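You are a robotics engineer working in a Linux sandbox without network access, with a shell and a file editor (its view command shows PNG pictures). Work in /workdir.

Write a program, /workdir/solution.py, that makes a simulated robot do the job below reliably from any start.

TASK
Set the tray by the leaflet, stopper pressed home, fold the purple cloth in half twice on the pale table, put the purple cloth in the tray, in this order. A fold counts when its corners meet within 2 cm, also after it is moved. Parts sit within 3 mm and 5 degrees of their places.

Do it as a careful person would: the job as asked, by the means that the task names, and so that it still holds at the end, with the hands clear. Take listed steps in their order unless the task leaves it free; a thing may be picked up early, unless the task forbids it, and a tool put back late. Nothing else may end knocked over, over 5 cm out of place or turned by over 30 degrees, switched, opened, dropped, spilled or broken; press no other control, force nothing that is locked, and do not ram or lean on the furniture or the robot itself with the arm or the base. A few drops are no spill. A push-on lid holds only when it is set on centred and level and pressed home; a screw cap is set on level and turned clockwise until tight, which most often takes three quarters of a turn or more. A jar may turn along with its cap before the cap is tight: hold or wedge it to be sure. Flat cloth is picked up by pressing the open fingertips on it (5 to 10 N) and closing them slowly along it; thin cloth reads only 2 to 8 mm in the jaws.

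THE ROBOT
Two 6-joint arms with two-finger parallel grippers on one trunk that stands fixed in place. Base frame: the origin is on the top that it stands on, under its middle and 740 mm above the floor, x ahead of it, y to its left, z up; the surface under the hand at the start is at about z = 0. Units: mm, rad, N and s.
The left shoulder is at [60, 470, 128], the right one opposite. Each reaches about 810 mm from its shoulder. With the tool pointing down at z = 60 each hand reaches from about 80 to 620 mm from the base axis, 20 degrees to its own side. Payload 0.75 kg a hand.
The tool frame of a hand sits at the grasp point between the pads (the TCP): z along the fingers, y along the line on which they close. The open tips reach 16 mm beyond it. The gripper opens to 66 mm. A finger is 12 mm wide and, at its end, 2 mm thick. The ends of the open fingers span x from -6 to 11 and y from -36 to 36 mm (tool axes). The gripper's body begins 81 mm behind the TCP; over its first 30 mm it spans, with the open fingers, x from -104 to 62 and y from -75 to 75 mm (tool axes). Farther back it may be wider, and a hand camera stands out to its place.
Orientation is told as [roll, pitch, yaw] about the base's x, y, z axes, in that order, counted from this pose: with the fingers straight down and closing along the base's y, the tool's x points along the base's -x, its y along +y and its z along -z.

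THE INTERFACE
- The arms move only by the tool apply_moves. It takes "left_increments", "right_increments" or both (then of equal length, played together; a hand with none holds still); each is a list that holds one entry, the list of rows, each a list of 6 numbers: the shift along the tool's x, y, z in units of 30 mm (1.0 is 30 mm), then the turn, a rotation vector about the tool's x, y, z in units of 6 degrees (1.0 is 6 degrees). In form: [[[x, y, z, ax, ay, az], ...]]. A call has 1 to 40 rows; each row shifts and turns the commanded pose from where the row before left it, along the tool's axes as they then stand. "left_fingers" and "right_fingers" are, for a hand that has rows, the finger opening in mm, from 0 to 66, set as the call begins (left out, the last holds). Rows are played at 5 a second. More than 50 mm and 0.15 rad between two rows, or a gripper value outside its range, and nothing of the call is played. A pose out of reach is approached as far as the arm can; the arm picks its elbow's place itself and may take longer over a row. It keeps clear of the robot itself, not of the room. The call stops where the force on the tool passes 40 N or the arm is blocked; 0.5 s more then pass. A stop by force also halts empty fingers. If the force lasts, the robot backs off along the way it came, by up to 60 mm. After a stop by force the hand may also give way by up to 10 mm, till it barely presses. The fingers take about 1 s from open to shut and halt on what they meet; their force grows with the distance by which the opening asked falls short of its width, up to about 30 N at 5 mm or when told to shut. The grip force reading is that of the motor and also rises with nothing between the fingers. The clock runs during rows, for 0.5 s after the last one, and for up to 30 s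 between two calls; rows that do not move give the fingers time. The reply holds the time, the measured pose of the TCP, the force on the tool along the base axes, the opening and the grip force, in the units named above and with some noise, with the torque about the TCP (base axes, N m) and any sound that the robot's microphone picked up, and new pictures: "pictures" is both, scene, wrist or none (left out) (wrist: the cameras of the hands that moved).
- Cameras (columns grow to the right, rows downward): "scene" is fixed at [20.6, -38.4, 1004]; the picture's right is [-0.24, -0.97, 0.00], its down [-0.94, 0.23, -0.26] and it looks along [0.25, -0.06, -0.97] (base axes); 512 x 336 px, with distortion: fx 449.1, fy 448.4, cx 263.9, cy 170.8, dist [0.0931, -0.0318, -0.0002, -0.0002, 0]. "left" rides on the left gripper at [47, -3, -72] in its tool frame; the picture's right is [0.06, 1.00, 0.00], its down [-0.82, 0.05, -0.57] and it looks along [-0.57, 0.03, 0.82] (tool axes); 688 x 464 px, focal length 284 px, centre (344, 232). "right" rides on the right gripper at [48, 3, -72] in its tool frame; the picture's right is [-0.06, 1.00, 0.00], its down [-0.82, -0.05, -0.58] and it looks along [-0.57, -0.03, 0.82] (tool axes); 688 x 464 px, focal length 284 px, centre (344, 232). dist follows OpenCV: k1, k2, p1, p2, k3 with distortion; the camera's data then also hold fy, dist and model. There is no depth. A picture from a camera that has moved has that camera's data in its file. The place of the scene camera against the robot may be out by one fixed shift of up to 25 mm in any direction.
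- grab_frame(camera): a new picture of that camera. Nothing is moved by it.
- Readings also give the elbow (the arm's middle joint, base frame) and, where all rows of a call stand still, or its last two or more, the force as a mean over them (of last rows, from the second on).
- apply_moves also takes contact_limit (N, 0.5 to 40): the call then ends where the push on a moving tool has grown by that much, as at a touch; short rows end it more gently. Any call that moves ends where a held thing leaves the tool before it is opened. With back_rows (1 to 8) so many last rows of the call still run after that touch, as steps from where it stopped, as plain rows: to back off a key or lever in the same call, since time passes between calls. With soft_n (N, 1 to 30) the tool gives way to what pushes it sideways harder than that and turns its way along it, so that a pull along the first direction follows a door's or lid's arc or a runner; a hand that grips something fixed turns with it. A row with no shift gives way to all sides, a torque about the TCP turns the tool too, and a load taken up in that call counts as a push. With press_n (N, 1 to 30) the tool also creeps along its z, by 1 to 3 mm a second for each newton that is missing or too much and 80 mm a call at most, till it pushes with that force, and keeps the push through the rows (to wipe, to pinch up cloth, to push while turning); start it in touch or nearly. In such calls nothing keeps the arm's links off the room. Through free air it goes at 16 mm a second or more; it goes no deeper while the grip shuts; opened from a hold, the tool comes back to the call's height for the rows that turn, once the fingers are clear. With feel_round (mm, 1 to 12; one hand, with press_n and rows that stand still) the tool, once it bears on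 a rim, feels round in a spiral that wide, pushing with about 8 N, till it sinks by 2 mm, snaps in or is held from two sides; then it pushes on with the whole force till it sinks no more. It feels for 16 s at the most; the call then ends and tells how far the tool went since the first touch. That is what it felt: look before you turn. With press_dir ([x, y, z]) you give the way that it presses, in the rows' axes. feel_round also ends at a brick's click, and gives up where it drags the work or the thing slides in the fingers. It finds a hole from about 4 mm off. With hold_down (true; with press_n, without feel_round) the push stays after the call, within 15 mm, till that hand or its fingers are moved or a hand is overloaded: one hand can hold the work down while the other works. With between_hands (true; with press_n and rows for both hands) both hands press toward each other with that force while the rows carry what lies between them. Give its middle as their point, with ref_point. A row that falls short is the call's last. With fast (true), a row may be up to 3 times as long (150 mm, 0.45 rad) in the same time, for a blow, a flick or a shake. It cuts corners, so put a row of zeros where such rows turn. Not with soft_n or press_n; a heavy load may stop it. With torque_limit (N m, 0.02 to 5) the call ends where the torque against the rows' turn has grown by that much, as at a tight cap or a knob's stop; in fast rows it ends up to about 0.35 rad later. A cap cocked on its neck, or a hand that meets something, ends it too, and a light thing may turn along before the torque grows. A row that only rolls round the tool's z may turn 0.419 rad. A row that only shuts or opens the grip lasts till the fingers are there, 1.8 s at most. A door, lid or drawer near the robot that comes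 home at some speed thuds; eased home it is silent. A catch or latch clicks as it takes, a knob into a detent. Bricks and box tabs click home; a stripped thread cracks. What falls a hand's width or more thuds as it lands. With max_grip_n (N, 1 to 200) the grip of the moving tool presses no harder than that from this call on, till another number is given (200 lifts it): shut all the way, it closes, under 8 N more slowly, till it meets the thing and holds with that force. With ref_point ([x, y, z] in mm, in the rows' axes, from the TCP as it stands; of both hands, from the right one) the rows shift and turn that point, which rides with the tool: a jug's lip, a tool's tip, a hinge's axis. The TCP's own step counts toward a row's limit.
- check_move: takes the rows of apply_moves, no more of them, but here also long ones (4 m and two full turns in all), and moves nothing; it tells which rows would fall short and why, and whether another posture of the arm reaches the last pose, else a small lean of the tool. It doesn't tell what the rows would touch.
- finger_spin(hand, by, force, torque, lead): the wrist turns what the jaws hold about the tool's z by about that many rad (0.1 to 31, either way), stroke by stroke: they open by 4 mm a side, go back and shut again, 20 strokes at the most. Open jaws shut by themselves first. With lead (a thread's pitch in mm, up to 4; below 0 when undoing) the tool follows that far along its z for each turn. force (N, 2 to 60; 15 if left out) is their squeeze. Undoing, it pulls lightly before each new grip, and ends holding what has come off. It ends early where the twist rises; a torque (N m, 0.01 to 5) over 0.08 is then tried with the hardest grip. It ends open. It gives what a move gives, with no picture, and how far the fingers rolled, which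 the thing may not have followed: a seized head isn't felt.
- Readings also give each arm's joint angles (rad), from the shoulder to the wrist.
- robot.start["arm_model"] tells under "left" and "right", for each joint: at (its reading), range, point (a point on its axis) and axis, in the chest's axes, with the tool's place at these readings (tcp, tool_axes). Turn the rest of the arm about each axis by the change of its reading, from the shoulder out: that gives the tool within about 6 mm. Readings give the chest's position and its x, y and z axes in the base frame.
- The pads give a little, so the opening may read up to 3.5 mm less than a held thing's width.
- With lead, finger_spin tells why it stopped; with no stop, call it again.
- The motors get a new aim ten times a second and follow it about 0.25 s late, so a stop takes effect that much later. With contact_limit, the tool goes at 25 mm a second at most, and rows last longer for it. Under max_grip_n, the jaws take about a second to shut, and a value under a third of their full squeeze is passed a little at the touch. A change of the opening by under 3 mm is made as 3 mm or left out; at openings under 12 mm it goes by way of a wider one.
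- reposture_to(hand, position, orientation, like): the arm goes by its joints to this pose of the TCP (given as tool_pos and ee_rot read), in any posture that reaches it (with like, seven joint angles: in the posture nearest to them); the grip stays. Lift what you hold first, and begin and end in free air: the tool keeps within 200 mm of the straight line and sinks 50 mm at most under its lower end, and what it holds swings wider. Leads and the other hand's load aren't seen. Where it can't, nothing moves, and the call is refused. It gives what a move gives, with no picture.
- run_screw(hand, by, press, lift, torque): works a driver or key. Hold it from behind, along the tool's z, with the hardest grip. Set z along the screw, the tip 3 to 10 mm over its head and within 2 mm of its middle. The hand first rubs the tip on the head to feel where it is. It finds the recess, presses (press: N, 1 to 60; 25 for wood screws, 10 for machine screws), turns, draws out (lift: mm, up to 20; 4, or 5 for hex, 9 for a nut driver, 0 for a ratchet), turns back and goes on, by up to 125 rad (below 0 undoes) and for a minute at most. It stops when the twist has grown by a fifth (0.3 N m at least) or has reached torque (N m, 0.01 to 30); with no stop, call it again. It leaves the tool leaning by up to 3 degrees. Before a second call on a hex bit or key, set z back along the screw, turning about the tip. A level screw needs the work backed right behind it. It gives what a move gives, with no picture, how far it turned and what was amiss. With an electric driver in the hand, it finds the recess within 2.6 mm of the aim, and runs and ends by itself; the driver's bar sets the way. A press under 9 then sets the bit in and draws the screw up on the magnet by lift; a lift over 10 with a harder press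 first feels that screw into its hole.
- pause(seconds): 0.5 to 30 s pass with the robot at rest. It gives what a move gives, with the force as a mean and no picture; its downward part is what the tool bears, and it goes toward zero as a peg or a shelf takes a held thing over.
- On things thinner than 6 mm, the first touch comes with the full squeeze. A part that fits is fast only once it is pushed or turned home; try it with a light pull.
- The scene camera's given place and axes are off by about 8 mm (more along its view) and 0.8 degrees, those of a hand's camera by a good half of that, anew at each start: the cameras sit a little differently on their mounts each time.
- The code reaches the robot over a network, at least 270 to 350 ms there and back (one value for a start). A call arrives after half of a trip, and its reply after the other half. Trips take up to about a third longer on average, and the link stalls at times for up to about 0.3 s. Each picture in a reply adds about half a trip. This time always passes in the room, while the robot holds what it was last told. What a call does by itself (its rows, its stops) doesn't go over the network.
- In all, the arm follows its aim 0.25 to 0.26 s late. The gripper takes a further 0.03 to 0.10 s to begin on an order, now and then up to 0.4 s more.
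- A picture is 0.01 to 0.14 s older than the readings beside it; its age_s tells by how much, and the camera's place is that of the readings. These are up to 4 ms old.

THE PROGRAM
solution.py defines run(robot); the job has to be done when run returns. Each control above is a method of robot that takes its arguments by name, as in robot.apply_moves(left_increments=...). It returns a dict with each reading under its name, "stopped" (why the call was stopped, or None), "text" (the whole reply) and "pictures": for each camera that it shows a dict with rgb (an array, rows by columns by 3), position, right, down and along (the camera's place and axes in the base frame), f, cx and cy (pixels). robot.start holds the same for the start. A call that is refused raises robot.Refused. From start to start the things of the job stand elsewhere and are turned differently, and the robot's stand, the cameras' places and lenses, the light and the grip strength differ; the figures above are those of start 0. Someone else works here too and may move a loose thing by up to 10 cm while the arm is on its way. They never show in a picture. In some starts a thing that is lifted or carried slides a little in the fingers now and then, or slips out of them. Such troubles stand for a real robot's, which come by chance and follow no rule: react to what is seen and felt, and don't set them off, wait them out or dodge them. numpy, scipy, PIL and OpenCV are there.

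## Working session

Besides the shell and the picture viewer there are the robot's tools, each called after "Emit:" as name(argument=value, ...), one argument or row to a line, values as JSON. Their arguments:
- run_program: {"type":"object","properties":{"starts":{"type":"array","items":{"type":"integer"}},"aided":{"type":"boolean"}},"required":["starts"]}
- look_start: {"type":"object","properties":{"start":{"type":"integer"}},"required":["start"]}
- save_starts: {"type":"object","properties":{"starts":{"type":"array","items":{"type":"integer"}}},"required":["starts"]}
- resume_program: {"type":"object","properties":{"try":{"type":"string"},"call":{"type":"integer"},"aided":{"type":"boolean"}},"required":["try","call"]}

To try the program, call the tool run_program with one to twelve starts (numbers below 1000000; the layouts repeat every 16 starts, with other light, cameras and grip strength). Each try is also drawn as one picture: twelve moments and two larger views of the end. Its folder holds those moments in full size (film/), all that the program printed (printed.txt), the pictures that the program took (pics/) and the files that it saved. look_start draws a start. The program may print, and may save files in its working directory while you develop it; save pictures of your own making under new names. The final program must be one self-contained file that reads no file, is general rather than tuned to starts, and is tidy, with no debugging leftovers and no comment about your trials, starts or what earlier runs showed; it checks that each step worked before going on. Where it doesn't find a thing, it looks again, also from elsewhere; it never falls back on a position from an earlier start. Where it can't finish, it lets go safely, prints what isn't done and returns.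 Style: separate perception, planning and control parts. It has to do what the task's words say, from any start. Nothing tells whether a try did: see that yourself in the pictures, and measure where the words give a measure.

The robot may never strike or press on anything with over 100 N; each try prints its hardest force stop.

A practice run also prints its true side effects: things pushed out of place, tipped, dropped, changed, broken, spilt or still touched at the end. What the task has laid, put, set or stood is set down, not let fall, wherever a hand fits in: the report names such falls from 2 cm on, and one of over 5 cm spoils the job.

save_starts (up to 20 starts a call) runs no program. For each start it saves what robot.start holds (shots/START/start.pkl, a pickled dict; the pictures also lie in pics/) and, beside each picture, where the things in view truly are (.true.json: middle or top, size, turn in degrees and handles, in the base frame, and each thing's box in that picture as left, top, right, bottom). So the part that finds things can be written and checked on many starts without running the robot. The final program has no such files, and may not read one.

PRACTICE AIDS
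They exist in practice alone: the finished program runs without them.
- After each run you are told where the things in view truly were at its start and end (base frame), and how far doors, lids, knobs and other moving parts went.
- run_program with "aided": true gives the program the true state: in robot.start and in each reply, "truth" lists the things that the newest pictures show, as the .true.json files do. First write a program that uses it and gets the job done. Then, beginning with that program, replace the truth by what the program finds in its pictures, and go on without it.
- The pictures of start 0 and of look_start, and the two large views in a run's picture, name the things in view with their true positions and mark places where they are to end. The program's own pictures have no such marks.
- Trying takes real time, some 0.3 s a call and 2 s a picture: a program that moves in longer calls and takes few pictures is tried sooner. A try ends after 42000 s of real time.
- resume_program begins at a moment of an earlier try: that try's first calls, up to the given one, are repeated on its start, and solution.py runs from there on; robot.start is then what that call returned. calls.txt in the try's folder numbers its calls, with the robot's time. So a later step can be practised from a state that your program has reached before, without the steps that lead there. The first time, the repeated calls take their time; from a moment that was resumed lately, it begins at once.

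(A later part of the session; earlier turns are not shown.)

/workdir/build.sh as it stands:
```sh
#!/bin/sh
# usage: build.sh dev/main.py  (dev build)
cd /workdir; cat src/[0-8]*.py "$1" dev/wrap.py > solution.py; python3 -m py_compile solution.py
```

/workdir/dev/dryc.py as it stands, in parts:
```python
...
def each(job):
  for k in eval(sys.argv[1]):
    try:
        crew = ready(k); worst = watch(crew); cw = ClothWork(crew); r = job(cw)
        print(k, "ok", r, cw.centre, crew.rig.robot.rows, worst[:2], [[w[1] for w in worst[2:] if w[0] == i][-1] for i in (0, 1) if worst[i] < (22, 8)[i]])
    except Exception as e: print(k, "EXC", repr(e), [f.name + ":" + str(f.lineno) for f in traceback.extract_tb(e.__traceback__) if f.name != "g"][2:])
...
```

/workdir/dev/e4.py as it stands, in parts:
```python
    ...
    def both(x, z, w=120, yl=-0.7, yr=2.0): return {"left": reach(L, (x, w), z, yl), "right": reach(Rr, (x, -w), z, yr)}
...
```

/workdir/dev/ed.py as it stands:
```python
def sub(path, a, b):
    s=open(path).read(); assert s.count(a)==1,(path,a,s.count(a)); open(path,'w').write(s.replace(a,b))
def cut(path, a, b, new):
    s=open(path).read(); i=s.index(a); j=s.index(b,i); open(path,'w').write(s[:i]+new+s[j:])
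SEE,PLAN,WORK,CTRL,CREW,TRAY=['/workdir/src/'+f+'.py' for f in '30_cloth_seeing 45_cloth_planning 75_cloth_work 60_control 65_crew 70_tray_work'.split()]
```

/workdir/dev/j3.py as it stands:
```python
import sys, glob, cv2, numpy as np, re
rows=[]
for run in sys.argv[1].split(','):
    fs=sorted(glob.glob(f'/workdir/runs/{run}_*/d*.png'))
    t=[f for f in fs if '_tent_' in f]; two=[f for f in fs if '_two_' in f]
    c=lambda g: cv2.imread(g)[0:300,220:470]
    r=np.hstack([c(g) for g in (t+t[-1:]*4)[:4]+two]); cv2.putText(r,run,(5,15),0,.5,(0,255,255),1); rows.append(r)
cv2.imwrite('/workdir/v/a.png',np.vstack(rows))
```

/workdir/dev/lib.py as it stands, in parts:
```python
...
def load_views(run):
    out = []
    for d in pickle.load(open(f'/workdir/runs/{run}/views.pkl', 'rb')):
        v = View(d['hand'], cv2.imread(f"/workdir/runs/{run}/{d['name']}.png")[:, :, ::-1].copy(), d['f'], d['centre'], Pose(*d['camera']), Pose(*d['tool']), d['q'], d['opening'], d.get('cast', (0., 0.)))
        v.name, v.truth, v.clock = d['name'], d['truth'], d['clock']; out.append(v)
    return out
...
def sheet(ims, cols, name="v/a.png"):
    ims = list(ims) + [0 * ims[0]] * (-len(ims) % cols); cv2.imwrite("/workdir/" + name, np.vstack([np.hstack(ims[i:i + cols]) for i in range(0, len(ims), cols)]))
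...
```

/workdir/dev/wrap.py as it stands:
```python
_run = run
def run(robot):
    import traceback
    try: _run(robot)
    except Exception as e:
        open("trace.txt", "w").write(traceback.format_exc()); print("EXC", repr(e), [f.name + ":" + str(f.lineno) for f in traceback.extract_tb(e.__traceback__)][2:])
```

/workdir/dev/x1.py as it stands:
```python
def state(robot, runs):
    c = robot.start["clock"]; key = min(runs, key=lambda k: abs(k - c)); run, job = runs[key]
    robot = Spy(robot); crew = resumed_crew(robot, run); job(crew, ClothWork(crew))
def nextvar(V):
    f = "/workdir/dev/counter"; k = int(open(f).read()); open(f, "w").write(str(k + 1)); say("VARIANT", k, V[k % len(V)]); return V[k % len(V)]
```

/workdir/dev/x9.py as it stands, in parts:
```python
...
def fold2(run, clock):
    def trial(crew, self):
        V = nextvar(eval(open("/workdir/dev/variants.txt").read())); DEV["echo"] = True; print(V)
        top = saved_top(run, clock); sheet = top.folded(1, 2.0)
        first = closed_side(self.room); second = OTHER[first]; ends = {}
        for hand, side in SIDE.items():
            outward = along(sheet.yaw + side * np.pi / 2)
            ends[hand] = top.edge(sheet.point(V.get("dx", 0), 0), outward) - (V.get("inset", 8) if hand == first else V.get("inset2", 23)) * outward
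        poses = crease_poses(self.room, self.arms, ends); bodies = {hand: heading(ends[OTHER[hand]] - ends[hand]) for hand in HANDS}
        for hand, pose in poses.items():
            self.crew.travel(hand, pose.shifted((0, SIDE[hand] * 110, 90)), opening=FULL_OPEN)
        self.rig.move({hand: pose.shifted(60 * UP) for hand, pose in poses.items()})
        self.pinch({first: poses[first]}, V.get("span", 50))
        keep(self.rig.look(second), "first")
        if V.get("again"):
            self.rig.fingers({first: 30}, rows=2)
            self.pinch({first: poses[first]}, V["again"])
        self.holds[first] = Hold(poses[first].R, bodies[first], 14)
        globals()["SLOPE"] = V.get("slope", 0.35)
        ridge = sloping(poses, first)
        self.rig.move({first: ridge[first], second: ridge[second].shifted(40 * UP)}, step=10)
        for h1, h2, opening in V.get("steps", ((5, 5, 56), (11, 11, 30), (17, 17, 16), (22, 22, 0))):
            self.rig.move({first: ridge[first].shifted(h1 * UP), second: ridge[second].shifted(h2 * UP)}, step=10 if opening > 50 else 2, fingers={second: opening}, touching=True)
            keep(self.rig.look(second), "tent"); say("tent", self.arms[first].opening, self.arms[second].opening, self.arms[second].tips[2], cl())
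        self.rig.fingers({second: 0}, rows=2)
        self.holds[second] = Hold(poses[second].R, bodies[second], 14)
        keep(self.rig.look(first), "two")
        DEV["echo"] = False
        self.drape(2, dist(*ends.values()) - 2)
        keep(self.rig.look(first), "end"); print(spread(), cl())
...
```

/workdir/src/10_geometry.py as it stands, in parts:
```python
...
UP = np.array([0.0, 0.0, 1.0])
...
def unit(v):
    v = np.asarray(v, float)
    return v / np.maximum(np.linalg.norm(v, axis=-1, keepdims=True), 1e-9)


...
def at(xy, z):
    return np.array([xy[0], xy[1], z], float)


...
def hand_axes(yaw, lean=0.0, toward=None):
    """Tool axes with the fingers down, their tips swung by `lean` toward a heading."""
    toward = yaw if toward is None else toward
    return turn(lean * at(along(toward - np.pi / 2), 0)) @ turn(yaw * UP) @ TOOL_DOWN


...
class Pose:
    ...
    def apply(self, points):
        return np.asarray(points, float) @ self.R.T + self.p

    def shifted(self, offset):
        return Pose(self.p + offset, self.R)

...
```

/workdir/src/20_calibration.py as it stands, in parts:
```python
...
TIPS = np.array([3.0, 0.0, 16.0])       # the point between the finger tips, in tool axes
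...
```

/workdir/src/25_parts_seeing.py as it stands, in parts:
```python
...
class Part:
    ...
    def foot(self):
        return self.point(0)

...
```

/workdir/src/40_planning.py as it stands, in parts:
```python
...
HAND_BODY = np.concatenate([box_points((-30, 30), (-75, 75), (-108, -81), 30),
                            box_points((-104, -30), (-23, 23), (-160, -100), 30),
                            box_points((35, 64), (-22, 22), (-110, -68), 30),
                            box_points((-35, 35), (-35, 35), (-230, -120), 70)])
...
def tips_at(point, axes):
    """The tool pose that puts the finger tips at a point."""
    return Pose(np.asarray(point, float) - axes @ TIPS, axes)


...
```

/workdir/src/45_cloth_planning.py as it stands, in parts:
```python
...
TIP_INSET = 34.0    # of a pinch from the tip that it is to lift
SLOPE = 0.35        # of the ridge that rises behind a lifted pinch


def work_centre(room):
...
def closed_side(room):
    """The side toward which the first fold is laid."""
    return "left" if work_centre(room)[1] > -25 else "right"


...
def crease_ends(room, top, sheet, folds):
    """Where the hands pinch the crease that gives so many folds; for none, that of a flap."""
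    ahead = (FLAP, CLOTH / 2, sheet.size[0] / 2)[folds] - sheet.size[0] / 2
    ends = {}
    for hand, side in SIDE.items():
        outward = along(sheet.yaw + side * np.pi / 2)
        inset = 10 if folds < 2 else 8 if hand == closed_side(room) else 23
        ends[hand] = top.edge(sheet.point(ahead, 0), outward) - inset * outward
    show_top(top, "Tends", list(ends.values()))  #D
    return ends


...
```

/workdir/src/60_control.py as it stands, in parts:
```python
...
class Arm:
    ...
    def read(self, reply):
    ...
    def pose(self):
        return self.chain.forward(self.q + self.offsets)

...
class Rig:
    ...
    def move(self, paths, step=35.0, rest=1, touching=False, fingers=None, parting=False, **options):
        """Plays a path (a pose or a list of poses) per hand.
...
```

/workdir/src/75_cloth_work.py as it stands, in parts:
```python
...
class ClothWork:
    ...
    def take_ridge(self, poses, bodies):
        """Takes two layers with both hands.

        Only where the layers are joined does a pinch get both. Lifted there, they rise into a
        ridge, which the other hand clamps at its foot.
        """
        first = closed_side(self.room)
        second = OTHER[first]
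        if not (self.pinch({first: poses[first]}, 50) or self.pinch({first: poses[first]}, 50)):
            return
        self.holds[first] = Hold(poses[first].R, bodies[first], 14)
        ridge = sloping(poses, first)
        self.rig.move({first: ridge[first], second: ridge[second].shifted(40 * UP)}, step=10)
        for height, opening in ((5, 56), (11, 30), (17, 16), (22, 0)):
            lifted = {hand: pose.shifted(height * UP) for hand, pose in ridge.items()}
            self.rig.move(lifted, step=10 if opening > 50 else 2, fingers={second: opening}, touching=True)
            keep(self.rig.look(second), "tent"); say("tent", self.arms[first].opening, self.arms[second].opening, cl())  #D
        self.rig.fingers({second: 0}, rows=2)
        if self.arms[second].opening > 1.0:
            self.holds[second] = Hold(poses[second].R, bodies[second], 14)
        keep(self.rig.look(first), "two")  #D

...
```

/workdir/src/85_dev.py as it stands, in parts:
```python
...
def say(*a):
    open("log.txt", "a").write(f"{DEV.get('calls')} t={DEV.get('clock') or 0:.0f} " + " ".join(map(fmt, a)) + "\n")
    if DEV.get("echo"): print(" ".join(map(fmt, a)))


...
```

View /workdir/v/a.png

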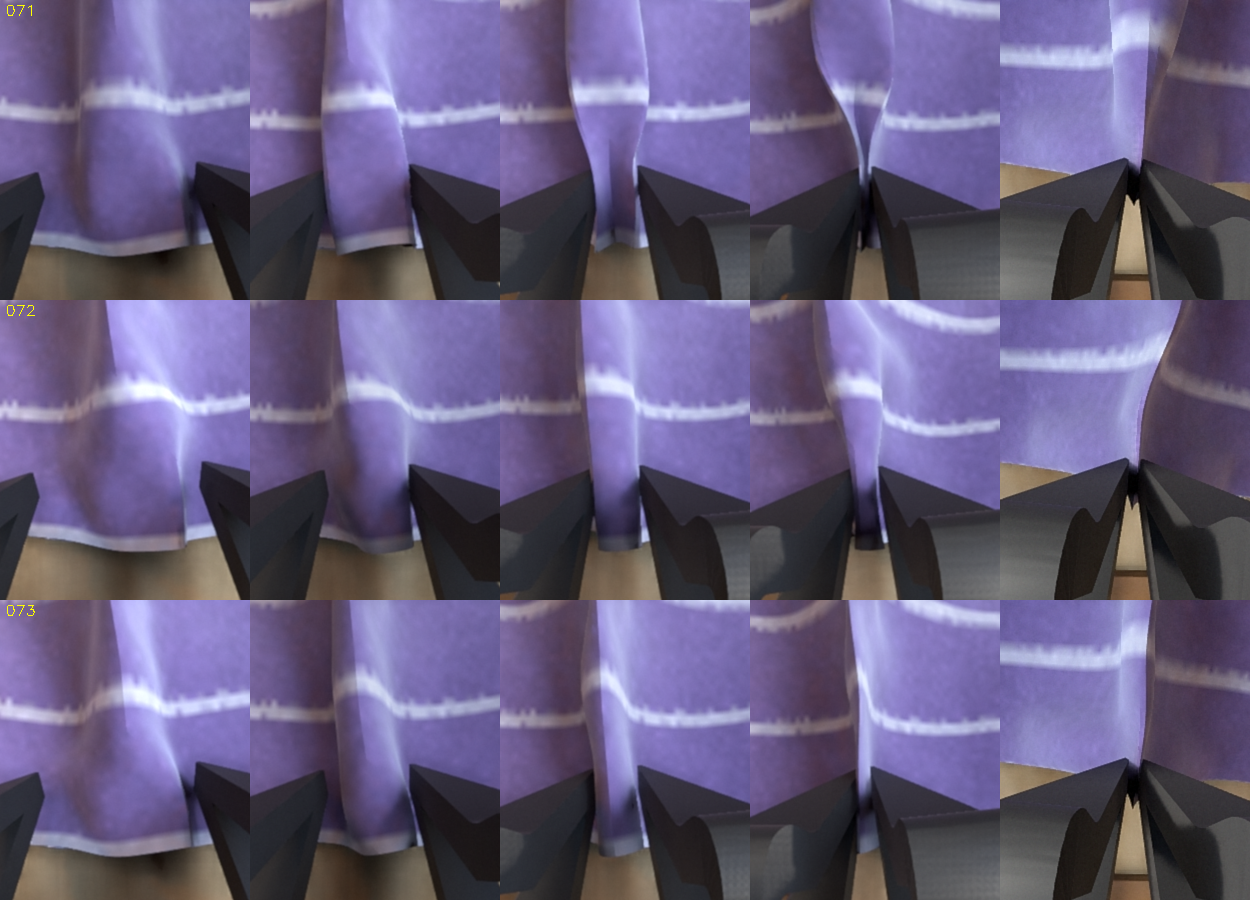

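```bash
cd /workdir && python3 - <<'EOF'
s=open('dev/x9.py').read()
s=s.replace('''        self.rig.move({first: ridge[first], second: ridge[second].shifted(40 * UP)}, step=10)
        for h1, h2, opening in V.get("steps", ((5, 5, 56), (11, 11, 30), (17, 17, 16), (22, 22, 0))):
            self.rig.move({first: ridge[first].shifted(h1 * UP), second: ridge[second].shifted(h2 * UP)}, step=10 if opening > 50 else 2, fingers={second: opening}, touching=True)''','''        steps = [(*x, 0)[:4] for x in V.get("steps", ((5, 5, 56), (11, 11, 30), (17, 17, 16), (22, 22, 0)))]
        up = unit(ridge[first].apply(TIPS) - ridge[second].apply(TIPS))
        self.rig.move({first: ridge[first], second: ridge[second].shifted(40 * UP)}, step=10)
        for h1, h2, opening, s in steps:
            self.rig.move({first: ridge[first].shifted(h1 * UP), second: ridge[second].shifted(h2 * UP + s * up)}, step=10 if opening > 50 else V.get("step", 2), fingers={second: opening}, touching=True, parting=True, rest=V.get("rest", 1))
            say("gap", cdist(*(each.pose.apply(HAND_BODY) for each in self.arms.values())).min()) if s else 0''')
open('dev/x9.py','w').write(s)
EOF
grep -n "HAND_BODY =" -B3 -A8 src/*.py | cut -c1-170; cat > /tmp/t.py <<'EOF'
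exec(open('/workdir/dev/lib.py').read())
for l in (.35,.45,.55):
  print(l,[ (d,round(cdist(tips_at(at((0,d/2),0),hand_axes(np.pi/2,l,-np.pi/2)).apply(HAND_BODY),tips_at(at((0,-d/2),0),hand_axes(-np.pi/2,l,np.pi/2)).apply(HAND_BODY)).min())) for d in (115,90,80,70,60,50)])
EOF
python3 /tmp/t.py
```

```text
src/40_planning.py-10-    return lattice(*[np.linspace(a, b, int(np.ceil((b - a) / step)) + 1) for a, b in (xs, ys, zs)])
src/40_planning.py-11-
src/40_planning.py-12-
src/40_planning.py:13:HAND_BODY = np.concatenate([box_points((-30, 30), (-75, 75), (-108, -81), 30),
src/40_planning.py-14-                            box_points((-104, -30), (-23, 23), (-160, -100), 30),
src/40_planning.py-15-                            box_points((35, 64), (-22, 22), (-110, -68), 30),
src/40_planning.py-16-                            box_points((-35, 35), (-35, 35), (-230, -120), 70)])
src/40_planning.py-17-FINGER = np.array([(x, y, z) for z, xs, thick in ((16, (-3, 9), 2), (6, (-4, 12), 8),
src/40_planning.py-18-                                                  (-6, (-7, 15), 14), (-19, (-13, 16), 21),
src/40_planning.py-19-                                                  (-32, (-19, 18), 29), (-55, (-30, 30), 29))
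src/40_planning.py-20-                   for x in xs for y in (0, thick)], float)
src/40_planning.py-21-
0.35 [(115, 58), (90, 33), (80, 23), (70, 13), (60, 3), (50, 7)]
0.45 [(115, 78), (90, 53), (80, 43), (70, 33), (60, 23), (50, 13)]
0.55 [(115, 99), (90, 74), (80, 64), (70, 54), (60, 44), (50, 34)]
```

```bash
cd /workdir && echo '[dict(inset=4, dx=-4, steps=((5,5,56,35),(9,8,30,35),(13,11,12,35),(18,16,12,0),(20,18,0,0))), dict(inset=4, dx=-4, steps=((5, 4, 56), (11, 5, 30), (17, 7, 16), (22, 11, 0)))]' > dev/variants.txt; echo 0 > dev/counter; cat dev/x1.py dev/x9.py > dev/_m.py && ./build.sh dev/_m.py
```

```text
(no output)
```

Emit:
resume_program(
  try="064_start81",
  call=278,
  aided=true,
)

```text
start 81: the program ran to its end; ended at 833 s after 30 calls; force stops 0; side effects: none; picture: runs/074_start81/film.png
truly, at the start (base frame, mm): compress tray middle [357.0, -372.0, 11.0], turned -82.0 degrees; teal flask middle [449.0, 25.0, 36.0], turned 4.0 degrees; dipping bowl middle [330.0, 74.0, 21.0], turned -16.0 degrees; cork stopper middle [321.0, 239.0, 21.0], turned -88.0 degrees; purple cloth middle [376.0, -6.0, 21.0], its own corners [[395.0, 30.0, 1.0], [414.0, -93.0, 1.0], [374.0, 37.0, 5.0], [337.0, 88.0, 49.0]], 23% lying open; pale table top [335.0, -60.0, 0.0], turned -90.0 degrees; tray top [351.0, -327.0, 8.0], turned -82.0 degrees; small board middle [311.0, 238.0, 10.0], turned -88.0 degrees; leaflet middle [615.0, -41.0, 133.0], turned -91.0 degrees; yellow t-shirt middle [323.0, 445.0, 35.0], its own corners (two of the hem, then the upper outer ends) [[262.0, 443.0, 2.0], [320.0, 448.0, 1.0], [357.0, 352.0, 1.0], [280.0, 516.0, 1.0]], the middle of its top edge [407.0, 431.0, 2.0], 19% lying open
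truly, at the end (base frame, mm): compress tray middle [359.0, -371.0, 11.0], turned -82.0 degrees; teal flask middle [426.0, -465.0, 44.0], turned -67.0 degrees; cork stopper middle [426.0, -465.0, 81.0], turned 166.0 degrees; purple cloth middle [246.0, -18.0, 4.0], its own corners [[182.0, -90.0, 1.0], [171.0, -76.0, 5.0], [169.0, -84.0, 7.0], [179.0, -90.0, 10.0]], 27% lying open; pale table top [335.0, -60.0, 0.0], turned -90.0 degrees; tray top [353.0, -327.0, 8.0], turned -82.0 degrees; small board middle [310.0, 239.0, 10.0], turned -88.0 degrees; leaflet middle [615.0, -41.0, 133.0], turned -91.0 degrees; yellow t-shirt middle [323.0, 445.0, 35.0], its own corners (two of the hem, then the upper outer ends) [[262.0, 443.0, 2.0], [320.0, 448.0, 1.0], [357.0, 352.0, 1.0], [280.0, 516.0, 1.0]], the middle of its top edge [407.0, 431.0, 2.0], 19% lying open
{'inset': 4, 'dx': -4, 'steps': ((5, 5, 56, 35), (9, 8, 30, 35), (13, 11, 12, 35), (18, 16, 12, 0), (20, 18, 0, 0))}
sheet 1 [273 14.9] [7.5 -4.0] 0.43 0.845 [0.3 -0.5 4.9 3.4] [3.8 2.1 2.7 3.9] TRUE pairs 6 11 max 300
pinch (left) 50 (([1.4 -1.1 3.5] 8.9)) 7.8 (4.1) (3.6)
gap 18.2
tent 3.6 56 16.8 cloth (409 -33 1) (405 -31 1) (128 -30 1) (134 -36 6) open 0.45 top 56
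gap 20
tent 3.6 30 16.5 cloth (406 -32 1) (402 -31 1) (128 -30 1) (134 -36 6) open 0.44 top 60
gap 20.1
tent 3.6 12 20.1 cloth (398 -34 1) (395 -32 1) (129 -29 1) (135 -36 6) open 0.43 top 61
tent 3.6 12 15.2 cloth (398 -34 1) (395 -32 1) (129 -29 1) (136 -35 6) open 0.43 top 66
tent 3.6 3.1 16.8 cloth (393 -40 1) (394 -32 1) (135 -31 1) (141 -36 7) open 0.41 top 68
TRUE pairs 8 9 max 18 cloth (182 -90 1) (171 -76 5) (169 -84 7) (179 -90 10) open 0.27 top 23
```

Emit:
resume_program(
  try="064_start81",
  call=278,
  aided=true,
)

```text
start 81: the program ran to its end; ended at 827 s after 26 calls; force stops 0; side effects: none; picture: runs/075_start81/film.png
truly, at the start (base frame, mm): compress tray middle [357.0, -372.0, 11.0], turned -82.0 degrees; teal flask middle [449.0, 25.0, 36.0], turned 4.0 degrees; dipping bowl middle [330.0, 74.0, 21.0], turned -16.0 degrees; cork stopper middle [321.0, 239.0, 21.0], turned -88.0 degrees; purple cloth middle [376.0, -6.0, 21.0], its own corners [[395.0, 30.0, 1.0], [414.0, -93.0, 1.0], [374.0, 37.0, 5.0], [337.0, 88.0, 49.0]], 23% lying open; pale table top [335.0, -60.0, 0.0], turned -90.0 degrees; tray top [351.0, -327.0, 8.0], turned -82.0 degrees; small board middle [311.0, 238.0, 10.0], turned -88.0 degrees; leaflet middle [615.0, -41.0, 133.0], turned -91.0 degrees; yellow t-shirt middle [323.0, 445.0, 35.0], its own corners (two of the hem, then the upper outer ends) [[262.0, 443.0, 2.0], [320.0, 448.0, 1.0], [357.0, 352.0, 1.0], [280.0, 516.0, 1.0]], the middle of its top edge [407.0, 431.0, 2.0], 19% lying open
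truly, at the end (base frame, mm): compress tray middle [359.0, -371.0, 11.0], turned -82.0 degrees; teal flask middle [426.0, -465.0, 44.0], turned -67.0 degrees; cork stopper middle [426.0, -465.0, 81.0], turned 166.0 degrees; purple cloth middle [255.0, -22.0, 4.0], its own corners [[201.0, -103.0, 1.0], [198.0, -94.0, 8.0], [183.0, -94.0, 7.0], [191.0, -94.0, 13.0]], 27% lying open; pale table top [335.0, -60.0, 0.0], turned -90.0 degrees; tray top [353.0, -327.0, 8.0], turned -82.0 degrees; small board middle [310.0, 239.0, 10.0], turned -88.0 degrees; leaflet middle [615.0, -41.0, 133.0], turned -91.0 degrees; yellow t-shirt middle [323.0, 445.0, 35.0], its own corners (two of the hem, then the upper outer ends) [[262.0, 443.0, 2.0], [320.0, 448.0, 1.0], [357.0, 352.0, 1.0], [280.0, 516.0, 1.0]], the middle of its top edge [407.0, 431.0, 2.0], 19% lying open
{'inset': 4, 'dx': -4, 'steps': ((5, 4, 56), (11, 5, 30), (17, 7, 16), (22, 11, 0))}
sheet 1 [273 14.9] [7.5 -4.0] 0.43 0.845 [0.3 -0.5 4.9 3.4] [3.8 2.1 2.7 3.9] TRUE pairs 6 11 max 300
pinch (left) 50 (([1.3 -2.7 3.4] 8.5)) 8 (4.2) (3.7)
tent 3.7 56.1 5.41 cloth (408 -32 1) (404 -31 1) (129 -30 1) (135 -36 6) open 0.45 top 57
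tent 3.7 30 5.85 cloth (398 -37 1) (395 -35 1) (135 -34 1) (143 -41 6) open 0.42 top 60
tent 3.7 14.6 6.08 cloth (390 -42 1) (389 -38 1) (135 -34 1) (143 -40 6) open 0.42 top 65
tent 3.7 3.1 11.2 cloth (384 -45 1) (382 -41 1) (139 -37 1) (149 -44 7) open 0.41 top 70
TRUE pairs 9 10 max 21 cloth (201 -103 1) (198 -94 8) (183 -94 7) (191 -94 13) open 0.27 top 17
```

```bash
cd /workdir && sed -i 's/(t+t\[-1:\]\*4)\[:4\]/(t+t[-1:]*4)[:5]/' dev/j3.py && python3 dev/j3.py 074,075
```

```text
(no output)
```

View /workdir/v/a.png

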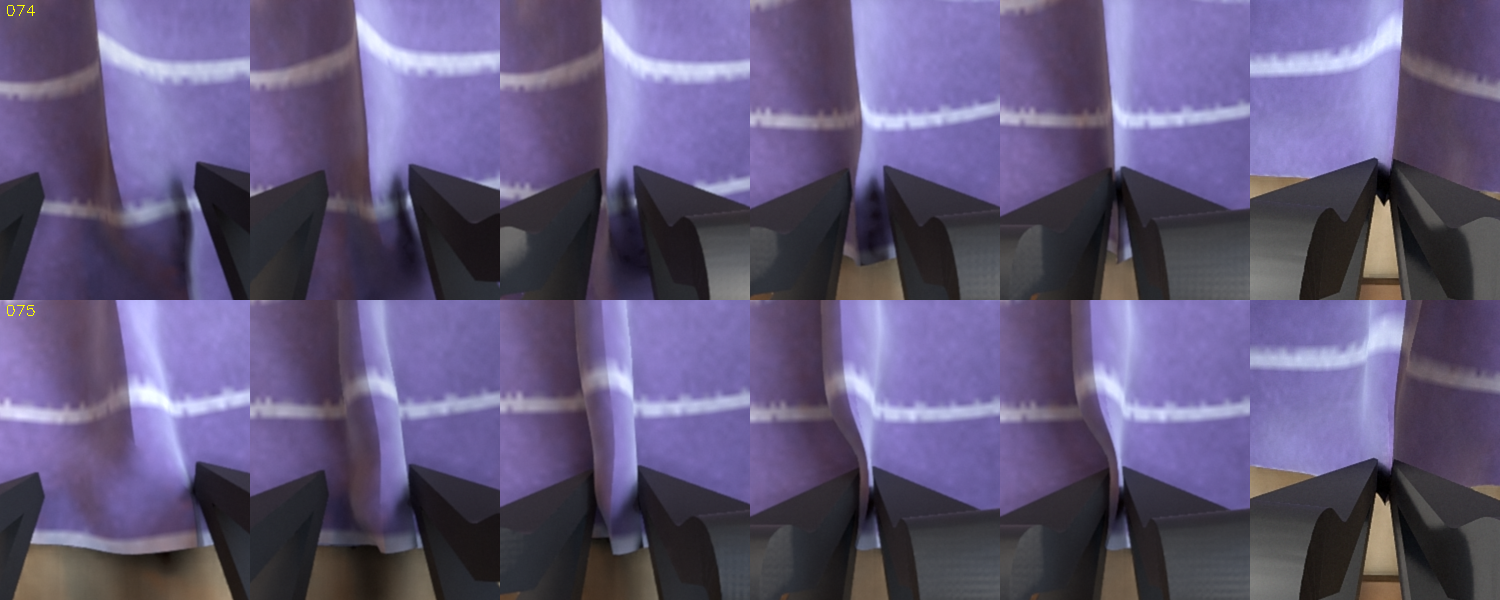

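```bash
cd /workdir && echo '[dict(inset=i, dx=d, steps=((5,5,56,35),(9,8,30,35),(13,11,12,35),(18,16,12,0),(20,18,0,0))) for i,d in ((8,0),(4,4))]' > dev/variants.txt; echo 0 > dev/counter; sed -i 's/^            say("gap".*$//' dev/x9.py;  cat dev/x1.py dev/x9.py > dev/_m.py && ./build.sh dev/_m.py
```

```text
(no output)
```

Emit:
resume_program(
  try="064_start81",
  call=278,
  aided=true,
)

```text
start 81: the program ran to its end; ended at 833 s after 30 calls; force stops 0; side effects: none; picture: runs/076_start81/film.png
truly, at the start (base frame, mm): compress tray middle [357.0, -372.0, 11.0], turned -82.0 degrees; teal flask middle [449.0, 25.0, 36.0], turned 4.0 degrees; dipping bowl middle [330.0, 74.0, 21.0], turned -16.0 degrees; cork stopper middle [321.0, 239.0, 21.0], turned -88.0 degrees; purple cloth middle [376.0, -6.0, 21.0], its own corners [[395.0, 30.0, 1.0], [414.0, -93.0, 1.0], [374.0, 37.0, 5.0], [337.0, 88.0, 49.0]], 23% lying open; pale table top [335.0, -60.0, 0.0], turned -90.0 degrees; tray top [351.0, -327.0, 8.0], turned -82.0 degrees; small board middle [311.0, 238.0, 10.0], turned -88.0 degrees; leaflet middle [615.0, -41.0, 133.0], turned -91.0 degrees; yellow t-shirt middle [323.0, 445.0, 35.0], its own corners (two of the hem, then the upper outer ends) [[262.0, 443.0, 2.0], [320.0, 448.0, 1.0], [357.0, 352.0, 1.0], [280.0, 516.0, 1.0]], the middle of its top edge [407.0, 431.0, 2.0], 19% lying open
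truly, at the end (base frame, mm): compress tray middle [359.0, -371.0, 11.0], turned -82.0 degrees; teal flask middle [426.0, -465.0, 44.0], turned -67.0 degrees; cork stopper middle [426.0, -465.0, 81.0], turned 166.0 degrees; purple cloth middle [248.0, -12.0, 3.0], its own corners [[186.0, -86.0, 1.0], [178.0, -77.0, 5.0], [175.0, -78.0, 7.0], [180.0, -82.0, 11.0]], 26% lying open; pale table top [335.0, -60.0, 0.0], turned -90.0 degrees; tray top [353.0, -327.0, 8.0], turned -82.0 degrees; small board middle [310.0, 239.0, 10.0], turned -88.0 degrees; leaflet middle [615.0, -41.0, 133.0], turned -91.0 degrees; yellow t-shirt middle [323.0, 445.0, 35.0], its own corners (two of the hem, then the upper outer ends) [[262.0, 443.0, 2.0], [320.0, 448.0, 1.0], [357.0, 352.0, 1.0], [280.0, 516.0, 1.0]], the middle of its top edge [407.0, 431.0, 2.0], 19% lying open
{'inset': 8, 'dx': 0, 'steps': ((5, 5, 56, 35), (9, 8, 30, 35), (13, 11, 12, 35), (18, 16, 12, 0), (20, 18, 0, 0))}
sheet 1 [273 14.9] [7.5 -4.0] 0.43 0.845 [0.3 -0.5 4.9 3.4] [3.8 2.1 2.7 3.9] TRUE pairs 6 11 max 300
pinch (left) 50 (([0.5 -2.7 3.5] 8.5)) 7.9 (7.4) (2.5)
tent 2.4 56 17.3 cloth (407 -31 1) (403 -30 1) (132 -30 1) (139 -36 6) open 0.44 top 56
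tent 2.4 30 19.3 cloth (407 -31 1) (403 -30 1) (132 -30 1) (139 -36 6) open 0.44 top 58
tent 2.4 12 24 cloth (401 -32 1) (398 -30 1) (133 -29 1) (140 -36 6) open 0.43 top 61
tent 2.4 12 15.3 cloth (400 -32 1) (397 -30 1) (135 -28 1) (141 -34 6) open 0.42 top 66
tent 2.4 3.5 17.9 cloth (385 -38 1) (386 -34 1) (151 -33 1) (154 -36 7) open 0.39 top 67
TRUE pairs 4 8 max 15 cloth (186 -86 1) (178 -77 5) (175 -78 7) (180 -82 11) open 0.26 top 13
```

Emit:
resume_program(
  try="064_start81",
  call=278,
  aided=true,
)

```text
start 81: the program ran to its end; ended at 835 s after 31 calls; force stops 0; side effects: none; picture: runs/077_start81/film.png
truly, at the start (base frame, mm): compress tray middle [357.0, -372.0, 11.0], turned -82.0 degrees; teal flask middle [449.0, 25.0, 36.0], turned 4.0 degrees; dipping bowl middle [330.0, 74.0, 21.0], turned -16.0 degrees; cork stopper middle [321.0, 239.0, 21.0], turned -88.0 degrees; purple cloth middle [376.0, -6.0, 21.0], its own corners [[395.0, 30.0, 1.0], [414.0, -93.0, 1.0], [374.0, 37.0, 5.0], [337.0, 88.0, 49.0]], 23% lying open; pale table top [335.0, -60.0, 0.0], turned -90.0 degrees; tray top [351.0, -327.0, 8.0], turned -82.0 degrees; small board middle [311.0, 238.0, 10.0], turned -88.0 degrees; leaflet middle [615.0, -41.0, 133.0], turned -91.0 degrees; yellow t-shirt middle [323.0, 445.0, 35.0], its own corners (two of the hem, then the upper outer ends) [[262.0, 443.0, 2.0], [320.0, 448.0, 1.0], [357.0, 352.0, 1.0], [280.0, 516.0, 1.0]], the middle of its top edge [407.0, 431.0, 2.0], 19% lying open
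truly, at the end (base frame, mm): compress tray middle [359.0, -371.0, 11.0], turned -82.0 degrees; teal flask middle [426.0, -465.0, 44.0], turned -67.0 degrees; cork stopper middle [426.0, -465.0, 81.0], turned 166.0 degrees; purple cloth middle [254.0, -10.0, 4.0], its own corners [[198.0, -79.0, 1.0], [192.0, -73.0, 3.0], [163.0, -72.0, 1.0], [184.0, -79.0, 10.0]], 28% lying open; pale table top [335.0, -60.0, 0.0], turned -90.0 degrees; tray top [353.0, -327.0, 8.0], turned -82.0 degrees; small board middle [310.0, 239.0, 10.0], turned -88.0 degrees; leaflet middle [615.0, -41.0, 133.0], turned -91.0 degrees; yellow t-shirt middle [323.0, 445.0, 35.0], its own corners (two of the hem, then the upper outer ends) [[262.0, 443.0, 2.0], [320.0, 448.0, 1.0], [357.0, 352.0, 1.0], [280.0, 516.0, 1.0]], the middle of its top edge [407.0, 431.0, 2.0], 19% lying open
{'inset': 4, 'dx': 4, 'steps': ((5, 5, 56, 35), (9, 8, 30, 35), (13, 11, 12, 35), (18, 16, 12, 0), (20, 18, 0, 0))}
sheet 1 [273 14.9] [7.5 -4.0] 0.43 0.845 [0.3 -0.5 4.9 3.4] [3.8 2.1 2.7 3.9] TRUE pairs 6 11 max 300
pinch (left) 50 (([1.9 -2.2 3.4] 11.2)) 8 (3.4) (3.1)
tent 3.1 56 17.4 cloth (405 -27 1) (402 -25 1) (130 -14 1) (139 -19 6) open 0.42 top 54
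tent 3.1 30 20.9 cloth (404 -26 1) (401 -24 1) (130 -14 1) (139 -19 6) open 0.42 top 56
tent 3.1 11.7 21.6 cloth (394 -28 1) (393 -25 1) (138 -17 1) (151 -23 7) open 0.4 top 61
tent 3.1 11.7 15.2 cloth (392 -27 1) (391 -25 1) (138 -17 1) (151 -23 7) open 0.39 top 65
tent 3.1 3.2 16.1 cloth (386 -30 1) (386 -27 1) (142 -20 1) (156 -26 7) open 0.38 top 66
TRUE pairs 9 12 max 36 cloth (198 -79 1) (192 -73 3) (163 -72 1) (184 -79 10) open 0.28 top 24
```

```bash
cd /workdir && python3 dev/j3.py 076,077
```

```text
(no output)
```

View /workdir/v/a.png

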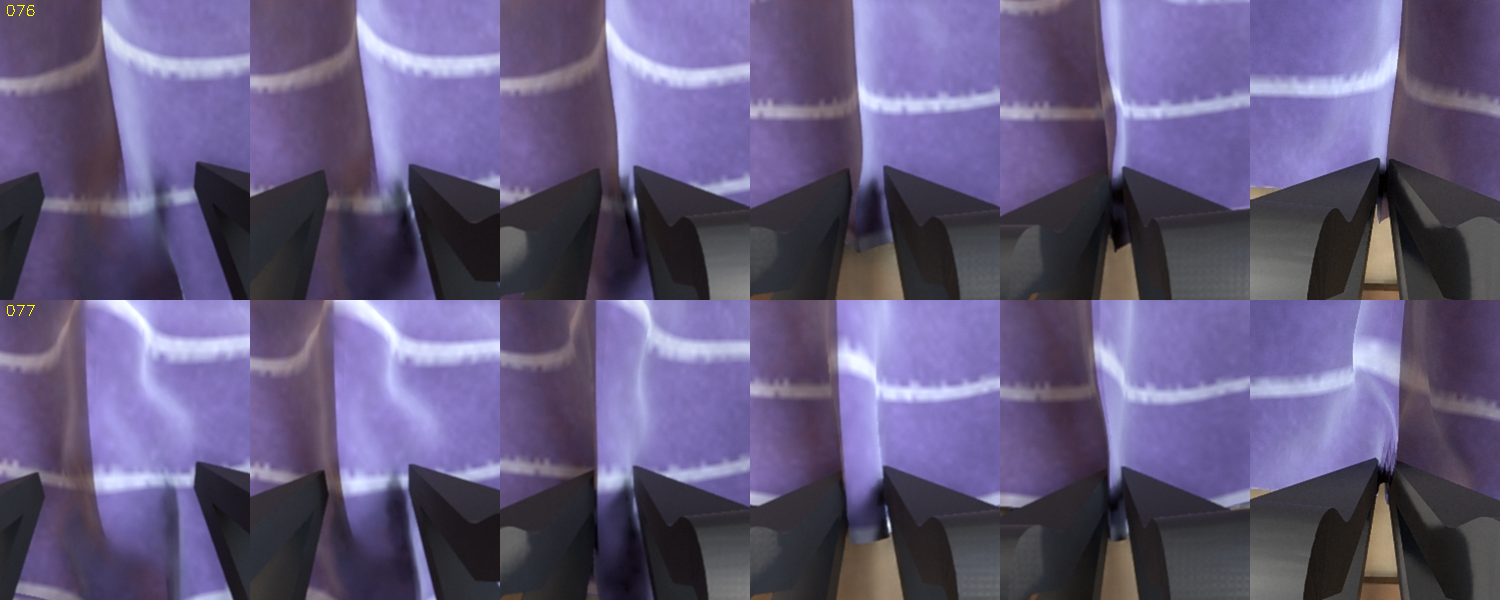

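```bash
cd /workdir && cat > /tmp/p2.py <<'EOF'
exec(open('dev/ed.py').read())
sub(WORK, '''        Only where the layers are joined does a pinch get both. Lifted there, they rise into a
        ridge, which the other hand clamps at its foot.
''','''        Only where the layers are joined does a pinch get both. Lifted there, they rise into a
        ridge. The other hand runs its fingers down this, to sharpen it, and clamps its foot.
''')
sub(WORK, '''        self.rig.move({first: ridge[first], second: ridge[second].shifted(40 * UP)}, step=10)
        for height, opening in ((5, 56), (11, 30), (17, 16), (22, 0)):
            lifted = {hand: pose.shifted(height * UP) for hand, pose in ridge.items()}
''','''        crest = ridge[first].apply(TIPS) - ridge[second].apply(TIPS)
        run = crest - NEAREST * unit(crest)
        self.rig.move({first: ridge[first], second: ridge[second].shifted(40 * UP)}, step=10)
        for height, opening, share in ((5, 56, 1), (8, 30, 1), (11, 12, 1), (16, 12, 0), (18, 0, 0)):
            lifted = {first: ridge[first].shifted(1.12 * height * UP),
                      second: ridge[second].shifted(height * UP + share * run)}
''')
sub(PLAN,'''SLOPE = 0.35        # of the ridge that rises behind a lifted pinch
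''','''SLOPE = 0.35        # of the ridge that rises behind a lifted pinch
NEAREST = 80.0      # how close the tips of two hands that lean apart can come
''')
sub(PLAN,"8 if hand == closed_side(room) else 23","6 if hand == closed_side(room) else 23")
EOF
python3 /tmp/p2.py; for s in 95 90 92; do grep -h "step\|scooped" runs/064_start$s/log.txt | cut -c1-110; echo; done; cat > dev/j5.py <<'EOF'
exec(open('/workdir/dev/lib.py').read())
ims=[]
for run in sys.argv[1].split(','):
    vs=load_views(run)
    for i,v in enumerate(vs):
        if '_scoop_' in v.name and 'hover' in vs[i-1].name:
            ims+=[cv2.resize(u.rgb[60:400,150:540,::-1],None,fx=.9,fy=.9) for u in (vs[i-1],v)]
sheet(ims[:12],4)
EOF
python3 dev/j5.py 064_start95,064_start90,064_start92
```

```text
415 t=1056 step 22.7 3.27 -1.58 [7.3 7.2 13.1]
416 t=1057 step 18.8 1.69 -1.47 [9.5 11.2 1.3]
417 t=1058 step 14.3 1.16 -1.9 [2.0 -0.4 9.6]
421 t=1063 scooped 0 TRUE pairs 7 10 max 18 cloth (182 -82 3) (176 -78 2) (176 -90 1) (188 -92 1) open 0.27 to
439 t=1111 step 20.2 3.94 -1.54 [9.3 10.8 10.8]
440 t=1112 step 17.4 0.0739 -1.46 [9.6 11.4 1.0]
441 t=1114 step 14.6 1.3 -1.78 [7.7 7.7 11.5]
445 t=1119 scooped 0 TRUE pairs 7 10 max 19 cloth (174 -83 3) (168 -79 2) (169 -91 1) (181 -93 1) open 0.27 to
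461 t=1164 step 23.8 3.53 -1.32 [8.4 11.7 2.3]
462 t=1165 step 19 1.9 -1.6 [9.2 11.1 1.3]
463 t=1167 step 13.4 -0.874 -2.06 [7.3 10.2 2.4]
467 t=1172 scooped 0 TRUE pairs 7 10 max 19 cloth (164 -84 3) (158 -81 2) (159 -92 1) (171 -95 1) open 0.27 to

407 t=1063 step 22.6 3.4 3.44 [8.8 11.1 0.5]
408 t=1064 step 18.7 -1.19 3.06 [9.8 11.9 -0.6]
409 t=1066 step 14 -1.42 3.16 [8.4 12.1 0.3]
413 t=1071 scooped 2.1 TRUE pairs 6 10 max 15 cloth (192 -99 1) (179 -92 1) (182 -97 2) (190 -90 7) open 0.26 
586 t=1582 step 22.6 2.44 5.64 [2.5 4.3 2.4]
587 t=1583 step 18.5 0.508 5.15 [5.1 8.6 -3.3]
588 t=1584 step 13.5 1.18 6.44 [9.2 13.0 -1.8]
592 t=1589 scooped 2.1 TRUE pairs 7 11 max 20 cloth (197 -88 8) (207 -90 5) (207 -95 10) (202 -77 4) open 0.24

289 t=723 step 22.8 2.18 2.1 [9.2 10.7 1.3]
290 t=724 step 18.6 -0.736 2.07 [4.6 6.5 -0.2]
291 t=726 step 14.1 -0.322 2.08 [6.8 10.0 0.0]
295 t=730 scooped 2.9 TRUE pairs 5 9 max 13 cloth (189 18 1) (180 8 1) (178 13 2) (186 17 9) open 0.25 top 30
```

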